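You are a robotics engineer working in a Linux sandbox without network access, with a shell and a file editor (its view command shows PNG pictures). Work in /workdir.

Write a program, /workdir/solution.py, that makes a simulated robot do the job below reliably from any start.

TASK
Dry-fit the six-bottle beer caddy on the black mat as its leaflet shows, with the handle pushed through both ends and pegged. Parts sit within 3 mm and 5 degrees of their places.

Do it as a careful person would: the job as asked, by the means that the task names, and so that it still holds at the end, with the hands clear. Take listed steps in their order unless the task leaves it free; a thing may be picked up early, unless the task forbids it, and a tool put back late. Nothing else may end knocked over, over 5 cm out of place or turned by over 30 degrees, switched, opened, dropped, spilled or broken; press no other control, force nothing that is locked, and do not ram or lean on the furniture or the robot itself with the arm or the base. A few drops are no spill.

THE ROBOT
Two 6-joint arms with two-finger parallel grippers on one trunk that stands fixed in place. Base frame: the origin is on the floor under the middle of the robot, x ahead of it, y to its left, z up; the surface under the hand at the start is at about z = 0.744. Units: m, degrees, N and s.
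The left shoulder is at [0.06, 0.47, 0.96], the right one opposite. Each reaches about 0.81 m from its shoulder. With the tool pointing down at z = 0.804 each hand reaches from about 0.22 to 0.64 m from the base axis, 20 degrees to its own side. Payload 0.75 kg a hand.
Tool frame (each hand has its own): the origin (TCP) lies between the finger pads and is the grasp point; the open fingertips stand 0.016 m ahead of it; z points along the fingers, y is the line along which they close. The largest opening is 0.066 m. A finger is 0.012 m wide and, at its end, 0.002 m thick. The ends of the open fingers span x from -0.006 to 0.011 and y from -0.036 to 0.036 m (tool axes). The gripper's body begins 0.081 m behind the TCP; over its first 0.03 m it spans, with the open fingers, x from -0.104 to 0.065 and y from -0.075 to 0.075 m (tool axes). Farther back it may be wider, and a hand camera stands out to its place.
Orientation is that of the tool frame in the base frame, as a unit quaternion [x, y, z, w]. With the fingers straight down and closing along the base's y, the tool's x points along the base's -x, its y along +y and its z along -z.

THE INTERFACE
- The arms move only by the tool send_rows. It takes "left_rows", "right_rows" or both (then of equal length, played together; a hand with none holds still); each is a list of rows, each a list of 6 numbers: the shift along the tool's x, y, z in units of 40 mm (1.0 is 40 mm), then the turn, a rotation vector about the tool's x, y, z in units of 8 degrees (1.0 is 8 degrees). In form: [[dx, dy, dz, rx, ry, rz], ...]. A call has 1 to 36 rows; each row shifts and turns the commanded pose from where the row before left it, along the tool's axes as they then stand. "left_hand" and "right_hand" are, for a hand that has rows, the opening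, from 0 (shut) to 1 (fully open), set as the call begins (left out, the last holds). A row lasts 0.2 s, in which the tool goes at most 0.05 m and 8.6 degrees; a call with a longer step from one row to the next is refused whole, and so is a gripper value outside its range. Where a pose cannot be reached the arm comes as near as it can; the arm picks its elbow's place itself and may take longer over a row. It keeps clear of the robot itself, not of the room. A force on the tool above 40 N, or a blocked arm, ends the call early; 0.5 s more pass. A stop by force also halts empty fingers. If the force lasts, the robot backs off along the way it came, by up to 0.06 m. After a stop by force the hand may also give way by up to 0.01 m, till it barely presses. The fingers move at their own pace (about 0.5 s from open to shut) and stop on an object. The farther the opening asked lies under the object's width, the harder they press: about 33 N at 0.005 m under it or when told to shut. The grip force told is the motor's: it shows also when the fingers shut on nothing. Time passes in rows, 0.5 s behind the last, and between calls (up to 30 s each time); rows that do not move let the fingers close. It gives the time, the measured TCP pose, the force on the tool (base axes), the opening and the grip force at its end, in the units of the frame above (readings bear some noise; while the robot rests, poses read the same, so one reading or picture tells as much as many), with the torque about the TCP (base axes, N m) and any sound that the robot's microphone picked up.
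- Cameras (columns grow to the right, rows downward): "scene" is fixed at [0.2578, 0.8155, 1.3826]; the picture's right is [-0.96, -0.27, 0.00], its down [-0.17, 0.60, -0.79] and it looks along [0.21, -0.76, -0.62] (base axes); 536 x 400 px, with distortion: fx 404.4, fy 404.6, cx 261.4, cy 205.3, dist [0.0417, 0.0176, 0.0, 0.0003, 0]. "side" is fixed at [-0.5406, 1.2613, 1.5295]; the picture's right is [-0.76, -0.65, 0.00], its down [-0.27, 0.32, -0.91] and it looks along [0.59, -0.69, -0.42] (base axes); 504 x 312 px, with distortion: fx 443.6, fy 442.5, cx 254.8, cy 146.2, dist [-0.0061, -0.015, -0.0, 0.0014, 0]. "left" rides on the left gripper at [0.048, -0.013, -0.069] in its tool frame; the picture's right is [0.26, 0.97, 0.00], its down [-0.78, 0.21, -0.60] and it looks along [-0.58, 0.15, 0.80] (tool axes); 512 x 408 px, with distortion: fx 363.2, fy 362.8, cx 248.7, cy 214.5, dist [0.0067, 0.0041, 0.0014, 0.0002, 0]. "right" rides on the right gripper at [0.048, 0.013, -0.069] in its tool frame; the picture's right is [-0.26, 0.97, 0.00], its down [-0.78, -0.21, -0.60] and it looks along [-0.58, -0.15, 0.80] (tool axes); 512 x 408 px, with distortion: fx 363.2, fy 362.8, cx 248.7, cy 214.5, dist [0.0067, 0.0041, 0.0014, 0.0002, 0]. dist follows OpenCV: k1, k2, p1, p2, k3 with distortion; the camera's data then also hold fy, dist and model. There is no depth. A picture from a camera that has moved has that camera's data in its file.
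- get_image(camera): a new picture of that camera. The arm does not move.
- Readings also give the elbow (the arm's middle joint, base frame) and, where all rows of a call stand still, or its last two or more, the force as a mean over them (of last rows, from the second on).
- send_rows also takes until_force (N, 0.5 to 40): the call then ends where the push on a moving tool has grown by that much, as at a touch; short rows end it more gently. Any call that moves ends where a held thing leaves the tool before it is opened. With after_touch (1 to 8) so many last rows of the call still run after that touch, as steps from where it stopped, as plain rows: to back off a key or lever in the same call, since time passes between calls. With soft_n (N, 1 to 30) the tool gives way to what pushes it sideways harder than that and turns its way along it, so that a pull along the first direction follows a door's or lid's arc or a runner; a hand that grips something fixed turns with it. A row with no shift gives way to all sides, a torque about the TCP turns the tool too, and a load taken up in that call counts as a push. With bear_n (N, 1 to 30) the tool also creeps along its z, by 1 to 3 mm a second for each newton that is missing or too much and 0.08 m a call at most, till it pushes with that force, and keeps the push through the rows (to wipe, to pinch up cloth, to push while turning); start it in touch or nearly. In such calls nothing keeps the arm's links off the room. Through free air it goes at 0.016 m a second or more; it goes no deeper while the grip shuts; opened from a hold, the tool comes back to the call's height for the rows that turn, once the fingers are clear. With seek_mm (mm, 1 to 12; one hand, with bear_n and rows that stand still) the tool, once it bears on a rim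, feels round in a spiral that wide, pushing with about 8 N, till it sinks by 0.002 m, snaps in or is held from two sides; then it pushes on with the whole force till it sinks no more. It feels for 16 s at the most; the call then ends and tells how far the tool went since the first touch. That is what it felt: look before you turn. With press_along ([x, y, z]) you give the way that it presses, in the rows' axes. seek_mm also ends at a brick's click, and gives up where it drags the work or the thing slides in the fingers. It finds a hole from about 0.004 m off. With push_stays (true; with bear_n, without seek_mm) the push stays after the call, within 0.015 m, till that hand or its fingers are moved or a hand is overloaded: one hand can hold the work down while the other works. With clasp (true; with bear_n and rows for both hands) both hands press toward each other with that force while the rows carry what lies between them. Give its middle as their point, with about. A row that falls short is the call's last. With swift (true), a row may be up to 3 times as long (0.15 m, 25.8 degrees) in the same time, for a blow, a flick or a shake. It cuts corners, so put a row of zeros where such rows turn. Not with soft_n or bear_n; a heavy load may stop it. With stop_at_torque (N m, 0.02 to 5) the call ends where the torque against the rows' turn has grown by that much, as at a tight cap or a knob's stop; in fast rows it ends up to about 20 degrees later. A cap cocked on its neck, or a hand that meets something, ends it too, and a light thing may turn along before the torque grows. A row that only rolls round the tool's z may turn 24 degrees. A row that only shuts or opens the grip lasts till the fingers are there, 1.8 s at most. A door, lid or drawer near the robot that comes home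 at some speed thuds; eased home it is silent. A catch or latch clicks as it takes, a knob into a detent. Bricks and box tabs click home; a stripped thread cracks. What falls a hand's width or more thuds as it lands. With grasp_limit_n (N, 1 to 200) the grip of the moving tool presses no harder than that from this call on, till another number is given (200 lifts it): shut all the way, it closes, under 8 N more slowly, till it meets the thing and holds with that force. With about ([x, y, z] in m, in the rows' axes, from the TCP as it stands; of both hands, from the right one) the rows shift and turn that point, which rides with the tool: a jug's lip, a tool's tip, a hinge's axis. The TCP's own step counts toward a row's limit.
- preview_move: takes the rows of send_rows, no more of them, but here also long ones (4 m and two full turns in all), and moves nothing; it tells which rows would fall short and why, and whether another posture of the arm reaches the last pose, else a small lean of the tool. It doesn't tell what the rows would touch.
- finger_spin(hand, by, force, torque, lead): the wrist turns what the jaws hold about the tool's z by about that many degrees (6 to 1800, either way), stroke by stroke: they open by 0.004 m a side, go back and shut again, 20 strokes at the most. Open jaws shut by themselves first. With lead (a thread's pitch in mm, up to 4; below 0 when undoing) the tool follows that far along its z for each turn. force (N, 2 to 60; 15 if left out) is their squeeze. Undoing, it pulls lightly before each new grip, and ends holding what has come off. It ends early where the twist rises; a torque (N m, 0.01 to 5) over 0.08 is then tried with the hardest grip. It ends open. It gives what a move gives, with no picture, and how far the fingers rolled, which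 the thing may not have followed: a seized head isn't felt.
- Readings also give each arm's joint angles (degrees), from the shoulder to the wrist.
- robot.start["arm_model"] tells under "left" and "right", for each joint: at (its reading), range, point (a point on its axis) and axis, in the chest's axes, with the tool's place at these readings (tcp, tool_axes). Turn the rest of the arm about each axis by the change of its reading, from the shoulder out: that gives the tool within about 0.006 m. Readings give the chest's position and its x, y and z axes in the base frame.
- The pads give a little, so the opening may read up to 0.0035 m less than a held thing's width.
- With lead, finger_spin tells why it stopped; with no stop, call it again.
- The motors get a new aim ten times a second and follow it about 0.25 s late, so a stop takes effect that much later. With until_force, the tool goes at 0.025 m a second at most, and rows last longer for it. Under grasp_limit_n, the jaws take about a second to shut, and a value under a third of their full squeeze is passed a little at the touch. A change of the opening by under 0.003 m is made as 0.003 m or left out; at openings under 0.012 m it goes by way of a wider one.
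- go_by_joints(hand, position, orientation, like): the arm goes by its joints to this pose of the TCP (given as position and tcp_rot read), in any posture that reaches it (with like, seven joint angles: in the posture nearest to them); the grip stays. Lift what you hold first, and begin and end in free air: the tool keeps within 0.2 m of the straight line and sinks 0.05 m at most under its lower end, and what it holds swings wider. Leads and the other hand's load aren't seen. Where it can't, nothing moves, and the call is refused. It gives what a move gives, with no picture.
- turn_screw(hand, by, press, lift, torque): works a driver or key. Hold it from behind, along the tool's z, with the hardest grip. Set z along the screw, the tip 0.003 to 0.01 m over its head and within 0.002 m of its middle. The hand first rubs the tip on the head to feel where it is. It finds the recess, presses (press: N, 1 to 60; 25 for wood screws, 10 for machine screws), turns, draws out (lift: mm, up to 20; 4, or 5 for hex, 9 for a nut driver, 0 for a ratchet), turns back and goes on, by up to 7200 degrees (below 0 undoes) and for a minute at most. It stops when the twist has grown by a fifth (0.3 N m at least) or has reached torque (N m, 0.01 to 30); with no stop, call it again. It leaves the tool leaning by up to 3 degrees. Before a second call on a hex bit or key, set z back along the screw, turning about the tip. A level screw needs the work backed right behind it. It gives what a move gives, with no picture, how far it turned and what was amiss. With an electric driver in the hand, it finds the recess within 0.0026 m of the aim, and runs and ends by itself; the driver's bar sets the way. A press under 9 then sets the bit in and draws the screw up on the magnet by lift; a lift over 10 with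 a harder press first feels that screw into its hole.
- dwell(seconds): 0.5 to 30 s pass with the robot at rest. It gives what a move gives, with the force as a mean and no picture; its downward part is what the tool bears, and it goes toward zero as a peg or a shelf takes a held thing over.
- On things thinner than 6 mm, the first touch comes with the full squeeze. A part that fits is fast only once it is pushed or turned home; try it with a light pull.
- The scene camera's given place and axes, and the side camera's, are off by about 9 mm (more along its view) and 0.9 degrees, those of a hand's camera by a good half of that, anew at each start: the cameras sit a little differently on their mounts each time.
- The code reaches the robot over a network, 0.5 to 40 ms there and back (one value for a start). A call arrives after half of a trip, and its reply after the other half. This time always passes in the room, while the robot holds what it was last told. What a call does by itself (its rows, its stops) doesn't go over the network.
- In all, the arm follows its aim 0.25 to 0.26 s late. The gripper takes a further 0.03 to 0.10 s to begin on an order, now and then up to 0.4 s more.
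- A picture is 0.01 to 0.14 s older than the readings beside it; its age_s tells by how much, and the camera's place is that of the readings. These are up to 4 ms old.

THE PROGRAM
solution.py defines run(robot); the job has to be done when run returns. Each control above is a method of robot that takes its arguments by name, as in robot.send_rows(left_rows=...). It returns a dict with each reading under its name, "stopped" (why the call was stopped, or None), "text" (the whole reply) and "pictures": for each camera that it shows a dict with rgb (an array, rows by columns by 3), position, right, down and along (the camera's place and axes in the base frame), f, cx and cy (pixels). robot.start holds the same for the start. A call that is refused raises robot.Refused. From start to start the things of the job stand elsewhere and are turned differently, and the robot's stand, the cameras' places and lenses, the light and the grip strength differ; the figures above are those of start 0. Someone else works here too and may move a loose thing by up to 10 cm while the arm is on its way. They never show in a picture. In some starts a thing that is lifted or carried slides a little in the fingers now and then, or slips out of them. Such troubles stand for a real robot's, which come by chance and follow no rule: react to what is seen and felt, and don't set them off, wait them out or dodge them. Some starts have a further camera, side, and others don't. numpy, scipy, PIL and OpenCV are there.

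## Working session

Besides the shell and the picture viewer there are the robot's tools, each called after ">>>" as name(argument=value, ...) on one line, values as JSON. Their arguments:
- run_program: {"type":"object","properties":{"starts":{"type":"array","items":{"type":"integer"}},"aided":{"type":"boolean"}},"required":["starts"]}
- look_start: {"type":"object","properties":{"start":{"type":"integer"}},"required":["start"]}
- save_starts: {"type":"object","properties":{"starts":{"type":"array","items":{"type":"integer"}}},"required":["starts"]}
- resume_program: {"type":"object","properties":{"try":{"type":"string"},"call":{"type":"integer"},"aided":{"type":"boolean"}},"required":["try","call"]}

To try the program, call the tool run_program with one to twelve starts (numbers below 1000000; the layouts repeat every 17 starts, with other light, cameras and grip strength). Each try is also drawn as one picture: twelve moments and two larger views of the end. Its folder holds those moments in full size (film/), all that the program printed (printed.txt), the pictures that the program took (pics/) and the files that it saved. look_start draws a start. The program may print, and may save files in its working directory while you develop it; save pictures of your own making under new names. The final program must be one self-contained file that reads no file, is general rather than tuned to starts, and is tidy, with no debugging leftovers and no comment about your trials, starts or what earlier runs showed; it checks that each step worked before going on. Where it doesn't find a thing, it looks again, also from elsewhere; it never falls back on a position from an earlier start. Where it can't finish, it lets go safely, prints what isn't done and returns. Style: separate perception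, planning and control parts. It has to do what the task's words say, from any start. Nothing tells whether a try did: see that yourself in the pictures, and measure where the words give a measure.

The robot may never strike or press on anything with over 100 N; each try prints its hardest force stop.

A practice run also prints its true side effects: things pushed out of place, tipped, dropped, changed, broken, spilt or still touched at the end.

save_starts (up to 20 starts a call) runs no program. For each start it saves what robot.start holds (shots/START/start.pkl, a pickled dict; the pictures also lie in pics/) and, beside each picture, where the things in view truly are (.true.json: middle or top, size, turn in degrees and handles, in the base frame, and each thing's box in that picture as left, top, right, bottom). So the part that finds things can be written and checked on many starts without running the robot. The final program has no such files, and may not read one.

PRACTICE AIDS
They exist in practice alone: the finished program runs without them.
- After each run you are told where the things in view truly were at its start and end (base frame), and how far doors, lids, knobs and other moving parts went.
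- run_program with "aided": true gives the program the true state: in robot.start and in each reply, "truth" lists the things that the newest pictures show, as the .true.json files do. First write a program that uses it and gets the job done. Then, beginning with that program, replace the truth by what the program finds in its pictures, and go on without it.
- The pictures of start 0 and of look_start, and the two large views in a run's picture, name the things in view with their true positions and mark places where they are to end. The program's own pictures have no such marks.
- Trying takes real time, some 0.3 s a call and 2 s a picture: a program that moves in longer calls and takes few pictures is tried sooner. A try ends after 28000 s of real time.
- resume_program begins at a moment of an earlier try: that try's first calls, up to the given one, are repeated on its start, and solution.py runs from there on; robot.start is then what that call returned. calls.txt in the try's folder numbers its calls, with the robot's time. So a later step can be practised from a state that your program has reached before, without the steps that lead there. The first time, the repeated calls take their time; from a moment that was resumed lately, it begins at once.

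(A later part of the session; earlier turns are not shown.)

```bash
cd /workdir && cat src/h_fit.py && cat src/bc_kit.py
```

```text
# ---------------------------------------------------------------- planning: how each part goes in

def offset(point, place, turn=(0, 0, 0)):
    """A turn (degrees) about a point of a part, and then a shift (both mm)."""
    return moved(about(np.array(point) * MM, rot(np.array(turn) * DEG)), np.array(place) * MM)


class Stage:
    """One stroke of a fitting: the part's poses, as offsets from its seat, on the way into one support."""

    def __init__(self, mate, tolerance, path, slack, way=-EZ, play=4):
        """tolerance: of the first pose, or None where the joint guides; slack, play: how far (mm) the stroke may end short, aside."""
        self.mate, self.tolerance, self.path, self.way = mate, tolerance, path, way
        self.slack, self.play = slack * MM, play * MM


class Fitting:
    """One manner of putting a part into its place."""

    def __init__(self, world, place, mates, entry, stages, cost=0.0, end=0):
        """mates: (support, point of the joint in the seated part's axes); stages: a function of the wiggle (mm);
        end: the end of the part that the hand should keep away from."""
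        self.world, self.place, self.entry, self.stages, self.cost, self.end = world, place, entry, stages, cost, end
        self.mates = [(support, np.array(point) * MM) for support, point in mates]

    def sockets(self):
        """Where the joints are as the supports stand, in the axes of the place."""
        return np.array([local(self.world.floor.pose @ self.place, apply(support.pose @ inv(support.place) @ self.place, point))
                         for support, point in self.mates])

    def span(self):
        return norm(np.diff(self.sockets(), axis=0)[0])

    def seat(self, mate=0):
        """The part's pose when it sits in its supports as these stand."""
        points, sockets = np.array([point for _, point in self.mates]), self.sockets()
        turn = rot(np.cross(unit(points[-1] - points[0]), unit(sockets[-1] - sockets[0])))
        return self.world.floor.pose @ self.place @ frame(turn, sockets[mate] - turn @ points[mate])

    def outline(self):
        """The part's poses from the entry on, without the wiggles."""
        poses = [self.entry]
        for pose in (pose for stage in self.stages(0) for pose in (stage.path[0], stage.path[-1])):
            count = int(norm(gap(poses[-1], pose) / spread(35, 15)) + 0.9)
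            poses += [blend(poses[-1], pose, (k + 1) / count) for k in range(count)]
        return self.seat() @ np.array([*poses[:-1], pose])

    def way_to(self, pose):
        """The outline from the entry to a pose that lies about on it, and how far off that is (1 is just tolerable)."""
        outline = self.outline()
        distances = [norm(gap(each, pose) / spread(30, 25)) for each in outline]
        return np.array([*outline[:max(np.argmin(distances), 1)], pose]), min(distances)


def panel_fittings(world, place):
    tip = (0, 0, -16)

    def stages(wiggle):
        lean = (2.5, 0, 0)
        strokes = [(0, 0, 21), (0, 0, 14.5), (0, wiggle, 13.5), (0, -wiggle, 12.5), (0, 0, 9)]
        path = [offset(tip, stroke, lean) for stroke in strokes]
        return [Stage(0, spread((1, 0.35, 2), (1, 1, 0.3)), path, 4),
                Stage(0, None, [path[-1], offset(tip, (0, 0, 6)), offset(tip, (0, 0, -2))], 4)]

    return [Fitting(world, place, [(world.floor, tip)], offset(tip, (0, 0, 45)), stages)]


def long_divider_fittings(world, place):
    """It passes between the end panels askew, and may lean toward the robot until it stands in the groove."""
    foot = (0, 0, 0)

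    def fitting(lean, skew_):
        def pose(across, up, turn=0):
            dip = 105 * abs(np.sin(turn * DEG)) * np.sin(lean * DEG)
            return offset(foot, (0, across, up + dip), (lean, 0, 0)) @ frame(rz(turn * DEG))

        def stages(wiggle):
            path = [pose(0, 12, skew_ / 5), pose(0, 11), pose(0, 4.5), pose(wiggle, 3.5), pose(-wiggle, 2.5), pose(0, 0)]
            return [Stage(0, spread((0.6, 0.5, 2), (2, 0.4, 0.4)), path, 5)]

        return Fitting(world, place, [(world.floor, foot)], pose(0, 25, skew_), stages, lean / 10)

    return [fitting(lean, skew_) for lean in (0, 8, 14, 19, 24) for skew_ in (42, -42)]


def short_divider_fittings(world, place):
    """First its notch takes the long divider's edge, and lower down it has to find the long divider's notch."""
    top = (0, 0, 70)

    def stages(wiggle):
        first = [(0, 0, 75), (0, 0, 69), (wiggle / 2, 0, 68), (-wiggle / 2, 0, 67), (0, 0, 66), (0, 0, 62)]
        second = [(0, 0, 39), (0, 0, 33.5), (0, wiggle, 32.5), (0, -wiggle, 31.5), (0, 0, 30.5), (0, 0, 27)]
        first, second = ([offset(top, stroke) for stroke in strokes] for strokes in (first, second))
        return [Stage(0, spread((0.8, 0.8, 2), 0.7), first, 4), Stage(1, spread((1, 0.6, 2), 0.8), second, 4),
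                Stage(1, None, [second[-1], offset(top, (0, 0, -1))], 3.5)]

    return [Fitting(world, place, [(world.fitted(LONG)[0], top), (world.floor, top)], offset(top, (0, 0, 100)), stages)]


def panel_mates(world, place, end, height):
    """The joints with both end panels, the one at the given end first."""
    panels = sorted(world.fitted(PANEL), key=lambda panel: -end * panel.place[0, 3])
    return [(panel, (side * MORTISE, 0, height - place[2, 3] / MM)) for panel, side in zip(panels, (end, -end))]


def spanning(end, height, along, first, second, across=0):
    """The offset of a part between the panels whose ends are so much (mm) above the height."""
    return offset((0, 0, 0), (along, across, height + (first + second) / 2), (0, end * (first - second) / (2 * MORTISE) / -DEG, 0))


def slat_fittings(world, place):
    """One shoulder goes in first and leans its panel outward as far as the other needs room. The slat is then drawn back,
    and its tenons are laid against the posts, which lead them into the slots. Where the hand cannot follow, it slides down."""
    lift, outward = 118 - place[2, 3] / MM, np.sign(place[1, 3])

    def fitting(end, drop):
        def stages(wiggle):
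            spare = made.span() / MM - 2 * MORTISE
            ahead, back = 0.5 + wiggle - spare, -1.5 - spare
            strokes = [(min(-5, ahead), -0.3, 5, 14), (min(-5, ahead), -0.3, -10, 6), (ahead, 0, -10, 5), (ahead, 0, -10, -6),
                       (back, wiggle, -11, -8), (back, wiggle, -21, -17), (back, wiggle * 0.8, -26, -21)]
            path = [spanning(end, lift, end * along, first, second, outward * across) for along, across, first, second in strokes]
            seated = shift(x=-end * spare / 2 * MM, z=(drop - 1) * MM)
            lowering = [Stage(0, None, [path[-1], seated], 4)] if drop < lift - 26 else []
            return [Stage(0, spread((0.7, 0.7, 2), (1, 0.5, 0.25)), path, 4), *lowering]

        made = Fitting(world, place, panel_mates(world, place, end, 100), spanning(end, lift, 0, 25, 30), stages, drop / 15, end)
        return made

    return [fitting(end, drop) for end in (1, -1) for drop in (*range(0, int(lift) - 30, 22), lift - 26)]


def rail_fittings(world, place):
    def fitting(end):
        def stages(wiggle):
            first = [(0, 4, 17), (0, -1.5, 12), (wiggle, -2.5, 11), (-wiggle, -3.5, 10), (0, -7, 6)]
            second = [(0, -7, 5), (0, -8, -1.5), (wiggle, -9, -2.5), (-wiggle, -9, -3.5), (0, -11, -9), (0, -16, -16)]
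            return [Stage(mate, spread((0.35, 0.8, 2), (1, 0.5, 0.25)),
                          [spanning(end, 15, end * along, a, b) for along, a, b in strokes], 4)
                    for mate, strokes in enumerate((first, second))]

        return Fitting(world, place, panel_mates(world, place, end, 105), spanning(end, 15, 0, 25, 35), stages, end=end)

    return [fitting(end) for end in (1, -1)]


def spiral(radius):
    """Points (mm) that wind outward in two turns and then return, each with the share of the way."""
    shares = np.linspace(0, 1, 15)
    return [*np.c_[radius * shares * np.cos(4 * np.pi * shares), radius * shares * np.sin(4 * np.pi * shares), shares], (0, 0, 1)]


def handle_fittings(world, place):
    """Its end feels for each hole; for the second, it is swung about the first."""
    def fitting(end):
        def pose(reached, across=0, up=0):
            along = end * (reached - 147.3)
            if reached < 0:
                return offset((0, 0, 0), (along, across, up + 0.75))
            return offset((-end * MORTISE - along, 0, 0), (along, 0, 0.75), end * np.array([0, -up, across]) / (reached + MORTISE) / DEG)

        def stages(wiggle):
            def through(mate, face, turn):
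                path = [pose(face - 5), *[pose(face + 1.5 + 2.5 * share, a, b) for a, b, share in spiral(wiggle)], pose(face + 9)]
                return Stage(mate, spread((2, 0.35, 0.35), (0.6, turn, turn)), path, 4, end * EX)

            def onward(mate, stops, slack):
                return [Stage(mate, None, [pose(a), pose(b)], slack, end * EX, 9) for a, b in zip(stops, stops[1:])]

            return [through(0, -118, 0.6), *onward(0, (-109, -99), 5), *onward(0, (-99, -70, -20, 35, 90), 9),
                    through(1, 106, 0.25), *onward(1, (115, 124), 5), *onward(1, (124, 147.3), 0.9)]

        return Fitting(world, place, panel_mates(world, place, -end, 216.1), pose(-150), stages, end=end)

    return [fitting(end) for end in (1, -1)]


def peg_fittings(world, place):
    """Once its pin is in the bore, the peg draws the handle to where its head clears the panel."""
    tip, panel = (0, 0, -26), min(world.fitted(PANEL), key=lambda each: norm(each.place[:3, 3] - place[:3, 3]))
    outward = np.sign(place[0, 3])

    def fitting(drop):
        def stages(wiggle):
            strokes = [(0, 0, 30), *[(a, b, 24.5 - 2.5 * share) for a, b, share in spiral(wiggle)], (0, 0, 17)]
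            path = [offset(tip, stroke) for stroke in strokes]
            beside = [offset(tip, (outward, 0, up)) for up in (17, 10)]
            return [Stage(0, spread((0.3, 0.3, 2), (1.5, 1.5, 30)), path, 4), Stage(1, None, [path[-1], *beside], 3),
                    Stage(2, None, [beside[-1], shift(z=drop * MM)], 4)]

        mates = [(support, tip) for support in (world.fitted(HANDLE)[0], panel, world.floor)]
        return Fitting(world, place, mates, offset(tip, (0, 0, 55)), stages, drop / 10)

    return [fitting(drop) for drop in (1, 6, 10)]


# The leaflet's steps after the floor: a kind, its fittings, and which of its places are filled, the far ones first.
STEPS = [(PANEL, panel_fittings, (0, 1)), (LONG, long_divider_fittings, (0,)), (SHORT, short_divider_fittings, (0, 1)),
         (PALE, slat_fittings, (0, 1)), (RED, slat_fittings, (0, 1)), (PALE, slat_fittings, (2, 3)),
         (RAIL, rail_fittings, (0, 1)), (HANDLE, handle_fittings, (0,)), (PEG, peg_fittings, (0, 1))]


# ---------------------------------------------------------------- the kit and its bench

QUARTER = rz(90 * DEG)
TURNS_Z = [np.eye(4), frame(rz(np.pi))]
TURNS_XZ = TURNS_Z + [frame(rx(np.pi)), frame(ry(np.pi))]
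MORTISE, CROSSING, SLOT, POST, BORE = 112, 35.85, 76.1, 84.5, 127.2  # mm from the floor's middle


class Kind:
    """One sort of part: its solid, the turns that leave it unchanged, and its places in the floor's axes."""

    def __init__(self, name, shape, twins, places, red=False):
        self.name, self.shape, self.twins, self.places, self.red = name, shape, np.array(twins), places, red
        volumes = np.prod(2 * shape.boxes.halves, 1)
        self.weight, self.centre = 9.81 * 560 * volumes.sum(), volumes @ shape.boxes.poses[:, :3, 3] / volumes.sum()


def placed(turn, x, y, z):
    return frame(turn, np.array([x, y, z]) * MM)


def floor_kind():
    inner, outer = MORTISE - 6.4, MORTISE + 6.4
    mortises = [oblong(s * inner, s * outer, -40.5, 40.5) for s in (1, -1)]
    with_groove = mirrored([(inner, -3.4), (inner, -40.5), (outer, -40.5), (outer, 40.5), (inner, 40.5), (inner, 3.4)])
    outline = oblong(-132, 132, -95, 95)
    shape = Shape([Prism("xyz", outline, -18, -6, mortises), Prism("xyz", outline, -6, 0, [with_groove])],
                  boxes=Boxes.spanning((-inner, inner, -40.5, 40.5, -18, 0), (-132, 132, 40.5, 95, -18, 0), (-132, 132, -95, -40.5, -18, 0),
                                       (outer, 132, -40.5, 40.5, -18, 0), (-132, -outer, -40.5, 40.5, -18, 0)))
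    return Kind("floor", shape, TURNS_Z, [])


def panel_kind():
    half = [(38, -16), (40, -14), (40, 0), (95, 0), (95, 90), (89.4, 90), (89.4, 103), (87.4, 105), (81.6, 105),
            (79.6, 103), (79.6, 12), (72.6, 12), (72.6, 88.5), (71.1, 90), (63.7, 90), (63.7, 106), (27.8, 206.8),
            (27.3, 222.5), (21.2, 235), (8, 240)]
    side = Boxes.join([Boxes.spanning((79.6, 89.4, -6, 6, 90, 105)),
                       Boxes.spanning((-30, 0, -6, 6, 0, 107)).at(placed(ry(-np.arctan2(35.9, 100.8)), 63.7, 0, 106))])
    boxes = Boxes.join([Boxes.spanning((-40, 40, -6, 6, -16, 0), (-95, 95, -6, 6, 0, 90), (-63.7, 63.7, -6, 6, 90, 106),
                                       (-27.8, 27.8, -6, 6, 106, 240)), *[side.at(turn) for turn in TURNS_Z]])
    shape = Shape([Prism("xzy", mirrored(half), -6, 6, [oblong(-9.7, 9.7, 207.1, 226.6)])], boxes=boxes)
    return Kind("end panel", shape, TURNS_Z, [placed(QUARTER, s * MORTISE, 0, 0) for s in (1, -1)])


def long_divider_kind():
    outer, inner = CROSSING + 3.45, CROSSING - 3.45
    half = [(102, 0), (105, 3), (105, 76), (outer + 2, 76), (outer, 74), (outer, 41), (inner, 41), (inner, 74),
            (inner - 2, 76)]
    return Kind("long divider", Shape([Prism("xzy", mirrored(half), -3, 3)]), TURNS_Z, [placed(np.eye(3), 0, 0, -6)])


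def short_divider_kind():
    half = [(3.5, 35.5), (3.5, 2), (5.5, 0), (67.5, 0), (67.5, 70)]
    return Kind("short divider", Shape([Prism("xzy", mirrored(half), -3, 3)]), TURNS_Z,
                [placed(QUARTER, s * CROSSING, 0, 0) for s in (1, -1)])


def slat_kind(name, heights, red):
    shape = Shape([Prism("xyz", mirrored([(105.2, -6), (105.2, -2.9), (124, -2.9), (124, 2.9), (105.2, 2.9), (105.2, 6)]), -13, 13)],
                  boxes=Boxes.spanning((-105.2, 105.2, -6, 6, -13, 13), (-124, 124, -2.9, 2.9, -13, 13)))
    return Kind(name, shape, TURNS_XZ, [placed(np.eye(3), 0, s * SLOT, z) for z in heights for s in (1, -1)], red)


def rail_kind():
    holes = [oblong(s * MORTISE - 6.7, s * MORTISE + 6.7, -5.6, 5.6) for s in (1, -1)]
    return Kind("top rail", Shape([Prism("xyz", oblong(-130, 130, -16, 16), -5.5, 5.5, holes)]), TURNS_XZ,
                [placed(np.eye(3), 0, s * POST, 95.5) for s in (1, -1)])


def handle_kind():
    section = mirrored([(8.3, -9), (9, -8.3), (9, 8.3), (8.3, 9)])
    rims = [ring_mark(s * BORE, 0, z, 4.5) for s in (1, -1) for z in (9, -9)]
    return Kind("handle", Shape([Prism("yzx", section, -147.3, 147.3)], rims, rounded=True), TURNS_XZ,
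                [placed(np.eye(3), 0, 0, 216.1)])


def peg_kind():
    shape = Shape([Prism("xyz", circle(0, 0, 7.5), 0, 25), Prism("xyz", circle(0, 0, 4), -26, 0)])
    return Kind("peg", shape, [frame(rz(k * 15 * DEG)) for k in range(24)],
                [placed(np.eye(3), s * BORE, 0, 225.1) for s in (1, -1)], red=True)


FLOOR, PANEL, LONG, SHORT = floor_kind(), panel_kind(), long_divider_kind(), short_divider_kind()
PALE, RED = slat_kind("pale slat", (25, 77), False), slat_kind("red slat", (51,), True)
RAIL, HANDLE, PEG = rail_kind(), handle_kind(), peg_kind()
PEEPHOLE = Boxes.spanning((-10, 10, -0.1, 0.1, 207, 227))  # what shows through a panel's hole is too dark to be told
CADDY = Boxes.spanning((-135, 135, -100, 100, 0, 250))  # the room that it takes above its floor

# The bench's axes: the origin on the table under the mat's middle, x away from the robot, y to the left.
TABLE_HEIGHT = 0.74
MAT = Shape([block(-108.5, 108.5, -154.5, 154.5, 0, 2)])
ON_MAT = placed(QUARTER.T, 0, 0, 20)
NOTCHES = 187.2 + 42.1 * np.arange(6)


def racks():
    """The plates and racks that are screwed to the bench."""
    walls = np.r_[171, np.c_[NOTCHES - 6.6, NOTCHES + 6.6].ravel(), 413]
    comb = [(171, 4), *[(y, z) for a, b in walls.reshape(-1, 2) for y, z in ((a, 10), (a, 19.5), (b, 19.5), (b, 10))][1:-1],
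            (413, 4)]
    spans = [(-223.5, -203.4), (-63.2, -43.2)]
    teeth = Boxes.spanning(*[(*span, a, b, 4, 19.5) for span in spans for a, b in walls.reshape(-1, 2)])
    slats = [block(-266.5, 68, 165, 416, 0, 4), block(20.3, 56.3, 190.1, 295.3, 4, 32.2)]
    rails = [block(-273, -119, -140, 140, 0, 4), *[block(-271, -122, s * 75, s * 85, 4, 12) for s in (1, -1)]]
    boards = [block(-266.5, 68, -416, -165, 0, 4),
              *[block(-101, 9, a, b, 4, 21.6) for a, b in ((-201.3, -183), (-261.3, -208.7), (-323, -268.7), (-386.8, -336.6), (-413, -400.2))],
              *[block(-217 + t * 3.7, -217 + t * 15.3, -290.5 + s * 59.5, -290.5 + s * 80, 4, 28) for s in (1, -1) for t in (1, -1)]]
    holes = [ring_mark(38.3, y, 32.2, 4.9) for y in (215.1, 270.2)]
    return [Shape(slats + [Prism("yzx", comb, *span) for span in spans], holes, boxes=Boxes.join([teeth, Shape(slats).boxes])),
            Shape(rails), Shape(boards)]


RACKS = racks()
# Each part in its rack, with its play there along and across (mm) and in turn (degrees).
RACKED = [(FLOOR, ON_MAT, (6, 6, 2.5)), *[(PANEL, placed(np.eye(3), -47, y, 22), (2, 0.7, 0.3)) for y in (-330.3, -393.8)],
          (LONG, placed(QUARTER, -217, -290.7, 8), (5, 0.5, 0.3)),
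          *[(SHORT, placed(np.eye(3), -47, y, 6), (4, 0.7, 0.3)) for y in (-205.3, -265.3)],
          *[(RED if k < 2 else PALE, placed(np.eye(3), -133, y, 23), (7, 0.6, 0.3)) for k, y in enumerate(NOTCHES)],
          *[(RAIL, placed(QUARTER, x, 0, 17.5), (6, 5, 2.5)) for x in (-140, -202)],
          (HANDLE, placed(QUARTER, -260, -10, 21), (15, 6, 2.5))]
# The table, the wall, the leaflet and the neighbours' things, none of which may be touched.
TABLE = Boxes.spanning((-310, 500, -1500, 1500, -60, 0))
TABLE_TOP = Shape([block(-307, 330, -1500, 439, -40, 0), block(-400, 330, 444.3, 1500, -40, 0)], boxes=TABLE)
STRAYS = Boxes.spanning((-310, 330, -432, 600, 0, 65))  # where a part may lie while it is not known where
SURROUNDINGS = Boxes.join([
    Boxes.spanning((330, 500, -1500, 1500, 0, 1200), (-310, 330, -1100, -432, 0, 45), (-310, 330, 600, 1500, 0, 140),
                   (130, 330, -1100, -470, 0, 260)),
    Boxes.spanning((0, 120, -50, 400, 0, 295)).at(placed(ry(28 * DEG), 128, 0, 0))])
```

```bash
cd /workdir && cat src/m_work.py
```

```text
# ---------------------------------------------------------------- control: taking, handing over and fitting a part

class Handling:
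    """Brings one part into one place."""

    SLIDE = spread((0.7, 0.2, 0.7), (0.4, 1.2, 0.4))  # how a part may shift between the pads when it is pushed

    def __init__(self, crew, part, place=None, fittings=()):
        self.crew, self.world, self.part, self.place = crew, crew.world, part, place
        self.planner = Planner(crew.world, part, fittings)

    @property
    def pads(self):
        return self.part.parent.pose @ frame(place=PAD)

    def look(self, hand):
        return self.crew.look(hand.name, self.part)

    def way_off(self, hand, grip, width):
        """A straight way of the fingers off the part, as tool poses in its axes, and how wide they can open on it."""
        pose, others = self.part.pose, [Space.arm_of(self.world.other(hand), margin=0)]
        lines, _ = self.planner.exits(self.planner.space(hand, width, others), (pose @ grip)[None], grip[None], Planner.GRACE)
        tools = np.array([pose @ grip, *lines[0]])
        widths = width + np.array([0, 6, 12, 20]) * MM
        room = np.array([(self.planner.space(hand, each, others).clearance(hand.linkage.joints(tools), 8 * MM).min(),
                          hand.linkage.hand(each + SPARE).at(tools).clearance(self.part.boxes, 3 * MM).min()) for each in widths])
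        return inv(pose) @ lines[0], widths[np.all(room >= room[0] - 0.5 * MM, 1)][-1] + SPARE

    def approach(self, hold):
        """Brings the open hand before the part and looks. Gives the way in, or None if the part is not where that led."""
        part, hand = self.part, hold.hand
        line, opening = self.way_off(hand, hold.grip, hold.width)
        aim = part.pose @ hold.grip
        q = hand.linkage.joints(part.pose @ line[-1])
        wide = self.crew.space(hand, FULL_OPEN, []).clearance(q) > 15 * MM
        self.crew.go(hand, q, FULL_OPEN if wide else opening, np.array([aim, part.pose @ line[1]]))
        part.trust = np.minimum(part.trust, 0.5)
        self.look(hand)
        if part.trust[0] < 0.5 or part.sureness < 0:
            raise Trouble(f"the {part.kind.name} is not where it was")
        space = self.planner.space(hand, hold.width)
        free = space.reach(part.pose @ np.array([hold.grip, *line]), MM)[1] > -2 * Planner.GRACE
        return (line, opening) if free and norm(gap(aim, part.pose @ hold.grip) / spread(20, 15)) < 1 else None

    def take(self, hold):
        """Shuts a hand on the part, wherever that rests or is held. Tells whether the plan still held."""
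        part, hand, drive = self.part, hold.hand, self.crew.drives[hold.hand]
        way = self.approach(hold)
        if way is None:
            return False
        line, opening = way
        tools = part.pose @ line
        try:
            drive.glide(tools[-2::-1], 12 * MM, opening)
            at = part.pose @ hold.grip @ frame(place=PAD)
            if Question(self.world, part, (hand, at, spread(1.0, 1.5))).doubt() > 1:
                self.look(hand)
            drive.glide([part.pose @ hold.grip], 5 * MM)
            drive.settle(part.pose @ hold.grip, at, spread((1.5, 1, 1), 1.5), 2)
            drive.grip(0)
            if not max(hold.width - 4.5 * MM, EMPTY) < hand.opening < hold.width + 2.5 * MM:
                raise Trouble(f"the fingers missed the {part.kind.name}")
        except Trouble:
            part.trust[:] = 0
            drive.grip(opening)
            drive.glide(tools[1:], 12 * MM)
            raise
        part.attach(hand)
        part.disturb(spread((0.5, 4, 0.5), (3, 0.7, 3)), self.pads)
        misses = gap(np.eye(4), inv(self.pads) @ hand.pose @ inv(hold.grip) @ inv(part.pose) @ self.pads)
        part.constrain(hand, self.pads, misses, spread((np.inf, 0.4, np.inf), (1, np.inf, 1)))
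        return True

    def pick(self, hold):
        if self.take(hold):
            self.crew.drives[hold.hand].glide(hold.way[-2::-1] @ inv(hold.way[-1]) @ hold.hand.pose, 10 * MM)
            self.part.disturb(self.SLIDE, self.pads)

    def carry(self, pose, further=()):
        hand = self.part.parent
        self.crew.go(hand, hand.linkage.joints(pose @ inv(self.part.value)), further=[each @ inv(self.part.value) for each in further])

    def leave(self, hand, width):
        """Opens the fingers and draws them off the part."""
        drive, (line, opening) = self.crew.drives[hand], self.way_off(hand, inv(self.part.pose) @ hand.pose, width)
        drive.grip(opening)
        if hand.opening < opening - 2 * MM:  # the fingers are wedged in a gap
            drive.grip(hand.opening - 3.2 * MM)
        drive.glide(self.part.pose @ line[:3], 12 * MM)

    def hand_over(self, giver, taker):
        self.carry(taker.pose, [taker.pose])
        if self.take(taker):
            self.leave(giver.hand, giver.width)
            self.part.disturb(self.SLIDE, self.pads)

    def put_down(self):
        hand, pose = self.part.parent, self.planner.resting_place()
        self.carry(moved(pose, 0.06 * EZ))
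        self.move([moved(pose, -2 * MM * EZ)], 5 * MM, free=False)
        self.part.attach(self.world.bench)
        self.part.trust[:] = 0
        self.leave(hand, hand.opening)

    def move(self, poses, pace, free=True):
        self.crew.drives[self.part.parent].glide(np.array(poses) @ inv(self.part.value), pace, free=free)

    def question(self, fitting, stage):
        support, point = fitting.mates[stage.mate]
        at, ignored = fitting.seat(stage.mate) @ frame(place=point), np.full(3, np.inf)
        return Question(self.world, self.part, (support, at, np.r_[stage.tolerance[:3], ignored]),
                        (self.world.floor, at, np.r_[ignored, stage.tolerance[3:]]))

    def watch(self, fitting, stage, used):
        """Brings the idle hand's camera to where it will see the start of a stage best, out of the part's way."""
        hand, grip = self.part.parent, inv(self.part.value)
        room = self.crew.sweep(hand, np.array([hand.pose, *fitting.outline() @ grip]))
        with supposing(self.world, hand, hand.linkage.joints(fitting.seat(stage.mate) @ stage.path[0] @ grip)):
            q = self.crew.post(self.world.other(hand), self.question(fitting, stage), room, used)
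        self.crew.stand(self.world.other(hand), q)

    def sight(self, fitting, stage):
        """Looks, if need be from several sides, until the part and the caddy are both plainly seen."""
        part, watcher, used = self.part, self.world.other(self.part.parent), []
        part.trust[:] = 0
        for _ in range(4):
            self.watch(fitting, stage, used)
            sighting = self.look(watcher)
            if min(sighting.evidence[part].support[0], sighting.total(self.world.family(self.world.floor)).support[0]) > 0.3:
                for eye in (watcher, part.parent):
                    if part.sureness < 1:
                        self.look(eye)
                if part.sureness >= 1:
                    return
            used.append(sighting.camera.pose[:3, 3])
            part.disturb(self.SLIDE * 3, self.pads)
        raise Trouble(f"the {part.kind.name} or the caddy is not seen where it should be")

    def line_up(self, fitting, stage):
        """Brings the part to the start of a stage, as exactly as that needs."""
        hand, watcher = self.part.parent, self.world.other(self.part.parent)
        self.sight(fitting, stage)
        if not np.isfinite(self.planner.present_cost([fitting], np.eye(4)[None], 3 * Planner.GRACE)[0]):
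            raise Trouble(f"the {self.part.kind.name} has shifted too far in the fingers")
        self.move([fitting.seat(stage.mate) @ stage.path[0]], 8 * MM)
        for eye in (watcher, hand):
            if self.question(fitting, stage).doubt() > 1:
                self.look(eye)
        if self.part.sureness < 1 or self.question(fitting, stage).doubt() > 1.7:
            with suppress(NoWay):
                self.watch(fitting, stage, [self.world.cameras[watcher.name].pose[:3, 3]])
            self.look(watcher)
        for again in (True, True, False):
            at, before = self.question(fitting, stage).terms[0][1], hand.pose
            self.crew.drives[hand].settle(fitting.seat(stage.mate) @ stage.path[0] @ inv(self.part.value), at, stage.tolerance * 1.2)
            if not again or norm(apply(hand.pose @ inv(before), at[:3, 3]) - at[:3, 3]) < 1.5 * MM:
                return
            self.look(watcher)

    def remainder(self, fitting, stage):
        """Looks how far the part has stayed short of the end of a stage, and how far it has gone astray."""
        self.part.disturb(self.SLIDE, self.pads)
        self.jostle()
        sighting = self.look(self.world.other(self.part.parent))
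        if sighting.total(self.world.family(self.world.floor)).support[0] < 0.15:
            raise Trouble("the caddy has been pushed out of place")
        points = np.clip(local(stage.path[-1], np.array([point for _, point in fitting.mates])), self.part.shape.low, self.part.shape.high)
        misses = apply(stage.path[-1], points) - local(fitting.seat(stage.mate), apply(self.part.pose, points))
        return np.max(misses @ stage.way), norm(np.cross(misses, stage.way)).max()

    def stroke(self, fitting, stage):
        """Moves the part along a stage's path, and presses on where the joint guides it. Tells whether it got there."""
        guided, drive = stage.tolerance is None, self.crew.drives[self.part.parent]
        self.move(fitting.seat(stage.mate) @ np.array(stage.path[1:]), 6 * MM if guided else 2 * MM, free=False)
        short, astray = self.remainder(fitting, stage)
        for limit in np.array([14, 9, 5] * guided) * MM:
            if stage.slack < abs(short) < limit and astray < stage.play:
                push = fitting.seat(stage.mate)[:3, :3] @ stage.way * np.clip(short, -5 * MM, 5 * MM)
                drive.send([moved(drive.aim, push * share) for share in (0.5, 1, 1)])
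                short, astray = self.remainder(fitting, stage)
        return short < max(stage.slack, 2 * MM) and astray < 1.5 * stage.play

    def jostle(self):
        """Allows for what a touch may have done to the caddy."""
        self.world.floor.disturb(spread((0.3, 0.3, 0), (0, 0, 0.15)))
        for part in self.world.fitted():
            if part is not self.world.floor:
                part.disturb(spread((1.5 if part.kind is HANDLE else 0.1, 0.1, 0.1), (0.7 if part.kind is PANEL else 0.3, 0.05, 0.05)))
                if part is not self.part:
                    part.confine()

    def tip_up(self, hand, seat, width):
        """Leads a leaning part upright between the loosened fingers, until it stays so."""
        part, drive, beyond = self.part, self.crew.drives[hand], 0.0
        point = local(part.pose, apply(hand.pose, PAD)) * [1, 0, 1]
        for _ in range(6):
            lean = local(seat, apply(part.pose, point))[1]
            if abs(lean) < 3 * MM:
                return
            beyond -= np.sign(lean) * 2 * MM
            drive.grip(width + 7 * MM)
            drive.glide([moved(hand.pose, apply(seat, point + beyond * EY) - apply(hand.pose, PAD))], 3 * MM)
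            drive.grip(width + 22 * MM)
            part.reset(seat, spread(0.5, (7, 0.3, 0.4)))
            self.look(self.world.other(hand))

    def drag(self, hand, target):
        """Takes the floor by one end and brings that end to where it is in the target pose."""
        floor, drive = self.part, self.crew.drives[hand]
        holds = self.planner.holds(hand, self.planner.options(hand, floor.pose[None]))
        if not holds:
            return
        hold = min(holds.values(), key=lambda each: each.cost)
        end = apply(hold.grip, PAD)
        if norm((apply(floor.pose, end) - apply(target, end))[:2]) < 1.5 * MM:
            return
        if not self.take(hold):
            return
        along = np.sign(end[0]) * (apply(target, end) - apply(floor.pose, end * [-1.05, 1, 1]))
        turn = about(apply(floor.pose, end), rz(np.arctan2(along[1], along[0]) - heading(floor.pose)))
        height, tool = floor.pose[2, 3], moved(turn @ hand.pose, (apply(target, end) - apply(floor.pose, end)) * [1, 1, 0])
        drive.glide([moved(hand.pose, 5 * MM * EZ), moved(tool, 5 * MM * EZ)], 2 * MM, free=False)
        for _ in range(3):
            miss = (tool[:3, 3] - hand.pose[:3, 3]) * [1, 1, 0]
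            if norm(miss) > 0.8 * MM:
                drive.send([moved(drive.aim, miss * share) for share in (0.5, 1, 1)])
        drive.glide([tool], 2 * MM, free=False)
        floor.attach(self.world.bench)
        floor.reset(frame(rz(heading(floor.pose)), (*floor.pose[:2, 3], height)), spread((2, 2, 0.3), (0.1, 0.1, 1)))
        self.leave(hand, hold.width)
        self.crew.stand(hand, self.crew.post(hand, Question(self.world, floor, (self.world.mat, floor.pose, spread(1, 0.3)))))
        self.look(hand)

    def attempt(self, fitting, numbers, wiggle):
        """Lines the part up for some stages and goes through them, or else back to their start."""
        self.line_up(fitting, fitting.stages(wiggle)[numbers[0]])
        stages = [fitting.stages(wiggle)[number] for number in numbers]
        for done, stage in enumerate(stages):
            if not self.stroke(fitting, stage):
                starts = [fitting.seat(each.mate) @ each.path[0] for each in stages[done::-1]]
                self.move([*starts, moved(starts[-1], -4 * MM * fitting.seat()[:3, :3] @ stage.way)], 6 * MM, free=False)
                self.jostle()
                return False
        return True

    def insert(self, fitting):
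        stages = fitting.stages(0)
        starts = [number for number, stage in enumerate(stages) if stage.tolerance is not None]
        for numbers in map(range, starts, starts[1:] + [len(stages)]):
            if not any(self.attempt(fitting, numbers, wiggle) for wiggle in (2, 2.5, 3, 3.5)):
                raise Trouble(f"the {self.part.kind.name} does not go in")

    def back_out(self, fitting):
        self.move(fitting.way_to(self.part.pose)[0][-2::-1], 6 * MM, free=False)
        self.jostle()

    def fit(self, hold):
        part, fitting, hand = self.part, hold.fitting, hold.hand
        part.relabel(inv(hold.twin))
        outline = fitting.outline()
        self.carry(outline[0], outline[1::2])
        try:
            self.insert(fitting)
        except Trouble:
            if not part.lost:
                self.back_out(fitting)
            raise
        part.attach(self.world.floor)
        part.place, part.trust[:] = self.place, 0
        if part.kind is LONG:
            self.tip_up(hand, fitting.seat(), hold.width)
        self.leave(hand, hold.width)
        self.jostle()
        seat = fitting.seat() @ shift(x=local(fitting.seat(), part.pose[:3, 3])[0] * (part.kind is HANDLE))
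        for pose in (seat, part.pose):  # it has slid home, or it has stuck
            part.reset(pose, spread((1.5 if part.kind is HANDLE else 0.5, 0.5, 0.5), (1.5, 0.3, 0.4)))
            if not self.look(self.world.other(hand)).evidence[part].against:
                return
            part.trust[:] = 0
        part.reset(seat, spread((1, 1, 2), 1.5))

    def run(self):
        for _ in range(10):
            holds = self.planner.plan()
            if self.part.parent is not holds[0].hand:
                self.pick(holds[0])
            elif len(holds) > 1:
                self.hand_over(*holds)
            else:
                return self.fit(holds[0])
        raise NoWay(f"no good grip was found on the {self.part.kind.name}")
```

```bash
cd /workdir && cat src/n_job.py
```

```text
# ---------------------------------------------------------------- control: the whole job

def misfit(world, part, place, point=(0, 0, 0)):
    """The step from a place to a part, taken at a point of the part, and the twin of the part that is nearest."""
    errors = inv(world.floor.pose @ place) @ part.pose @ part.kind.twins
    nearest = np.argmin(norm(rotvec(errors)))
    return np.r_[apply(errors[nearest], point) - point, rotvec(errors[nearest])], part.kind.twins[nearest]


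def first_look(robot):
    """Finds the bench; if the first pictures do not show it, from higher up."""
    start = robot.start
    for _ in range(4):
        support, world, sightings = first_sight(start)
        if support > 0.42:
            return world, sightings
        rows = [[0, 0, -0.4, 0, 0, 0.5]] * 2 + [[0] * 6]
        start = robot.send_rows(left_rows=rows, right_rows=rows)
        start["pictures"] = {name: robot.get_image(camera=name)["pictures"][name] for name in robot.start["pictures"]}
    raise Trouble("the kit was not found")


class Job:
    """Follows the leaflet, and mends what goes wrong on the way."""

    TRIES = 10
    ASKEW = 3.7 * DEG  # the turn of the floor on the mat that brings the far slots within reach

    def __init__(self, robot):
        self.world, self.sightings = first_look(robot)
        self.crew = Crew(robot, self.world)

    def persist(self, step, *arguments):
        upset = False
        for _ in range(self.TRIES):
            try:
                if upset:
                    self.recover()
                return step(*arguments)
            except (Trouble, self.crew.robot.Refused, ValueError) as trouble:
                print("Trouble:", trouble)
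                upset = not isinstance(trouble, NoWay)
        raise Trouble("too many tries have failed")

    def recover(self):
        """Opens the fingers that hold nothing, and looks at the caddy and at what is held."""
        for hand, drive in self.crew.drives.items():
            if drive.shut and not self.world.held(hand):
                drive.grip(hand.opening + SPARE)
        self.world.floor.disturb(spread((1, 1, 0), (0, 0, 0.5)))
        for hand in self.world.hands.values():
            part = self.world.held(hand)
            if part:
                part.disturb(Handling.SLIDE * 3, hand.pose @ frame(place=PAD))
                self.crew.look(hand.name, part)

    def take_stock(self, parts):
        sightings, self.sightings = self.sightings, []
        Search(self.crew, sightings).run(parts)

    def survey(self):
        for sighting in self.sightings:
            if sighting.name in HANDS:
                sighting.review()
        self.take_stock(self.world.parts())

    def set_floor(self):
        world = self.world
        side = 1 if world.bench.pose[1, 3] > 0.04 else -1
        for _ in range(4):
            self.take_stock([world.floor])
            if world.floor.lost:
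                raise Trouble("the floor was not found")
            target = world.mat.pose @ shift(x=-MM) @ frame(rz(side * self.ASKEW)) @ ON_MAT
            if world.floor.pose[:3, 0] @ target[:3, 0] < 0:
                world.floor.relabel(FLOOR.twins[1])
            ends = np.outer([1, -1], [0.125, 0, 0])
            misses = norm((apply(world.floor.pose, ends) - apply(target, ends))[:, :2])
            if misses.max() < 1.8 * MM:
                return
            for hand, miss in zip(("right", "left"), misses):
                if miss > 1.5 * MM:
                    Handling(self.crew, world.floor).drag(world.hands[hand], target)

    def adopt(self, part, place):
        """Counts a part as fitted if it sits in a place, and otherwise as loose. The joints hold it along and across."""
        step, twin = misfit(self.world, part, place)
        sits = not part.lost and np.all(np.abs(step) < spread((5, 3.5, 2.8), (10, 10 if part.kind is PEG else 2.5, 10)))
        if part.place is not None and not sits:
            part.trust[:] = 0
        part.attach(self.world.floor if sits else self.world.bench)
        part.place = place if sits else None
        if sits:
            part.relabel(twin)
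        return sits

    def choose(self, kind, failed):
        """The part to take next: first one that is in the way, and rather not one that has others on it or has failed."""
        def cost(part):
            others = Boxes.join([TABLE, *[each.boxes for each in self.world.loose() if each is not part and not each.lost]])
            buried = part.shape.boxes.at(moved(part.pose, 25 * MM * EZ)).clearance(others, 0) < 0
            in_the_way = part.boxes.clearance(CADDY.at(self.world.floor.pose), 0) < 0
            return not in_the_way, failed.count(part) + 1.5 * buried

        parts = [part for part in self.world.loose(kind) if not part.lost]
        if not parts:
            raise Trouble(f"no {kind.name} was found")
        return min(parts, key=cost)

    def fill(self, kind, fittings, place, failed):
        world = self.world
        part = next((part for part in world.parts(kind) if isinstance(part.parent, Hand) or part.place is place), None)
        if part is None:
            self.take_stock([part for part in world.loose() if not (part.lost and part.sought and part.kind is not kind)])
            if any(self.adopt(part, place) for part in world.loose(kind)):
                return
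            part = self.choose(kind, failed)
        if part.place is None:
            handling = Handling(self.crew, part, place, fittings(world, place))
            try:
                handling.run()
            except NoWay:
                failed.append(part)
                if failed.count(part) % 3 == 0 and isinstance(part.parent, Hand):
                    handling.put_down()
                raise
        Search(self.crew).check(part)
        if not self.adopt(part, place):
            raise Trouble(f"the {kind.name} does not sit in its place")

    def inspect(self):
        """Looks at the caddy from both ends."""
        for hand in self.world.idle():
            panel = min(self.world.fitted(PANEL), key=lambda each: norm(each.pose[:3, 3] - hand.linkage.shoulder))
            self.crew.inspect(panel)

    def let_go(self):
        for hand in self.world.hands.values():
            if self.world.held(hand):
                Handling(self.crew, self.world.held(hand)).put_down()
        for hand in self.world.hands.values():
            self.crew.rest(hand)

    def steps(self):
        return [(self.survey,), (self.set_floor,),
                *[(self.fill, kind, fittings, kind.places[k], []) for kind, fittings, numbers in STEPS for k in numbers],
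                (self.inspect,)]

    def report(self):
        faults = [f"one {part.kind.name} is not fitted" for part in self.world.parts() if part.place is None]
        for part in self.world.fitted():
            distance, angle = norm(misfit(self.world, part, part.place, part.shape.middle)[0].reshape(2, 3))
            if distance > 3 * MM or angle > 5 * DEG + np.pi / len(part.kind.twins) * (part.kind is PEG):
                faults.append(f"one {part.kind.name} sits {distance / MM:.1f} mm and {angle / DEG:.1f} degrees off")
        print("Not done: " + "; ".join(faults) if faults else "The caddy is assembled.")

    def run(self):
        try:
            for step in self.steps():
                self.persist(*step)
        except Trouble as trouble:
            print("Giving up:", trouble)
        with suppress(Trouble):
            self.persist(self.let_go)
        self.report()


def run(robot):
    try:
        job = Job(robot)
    except Trouble as trouble:
        print("Nothing is done:", trouble)
    else:
        job.run()
```

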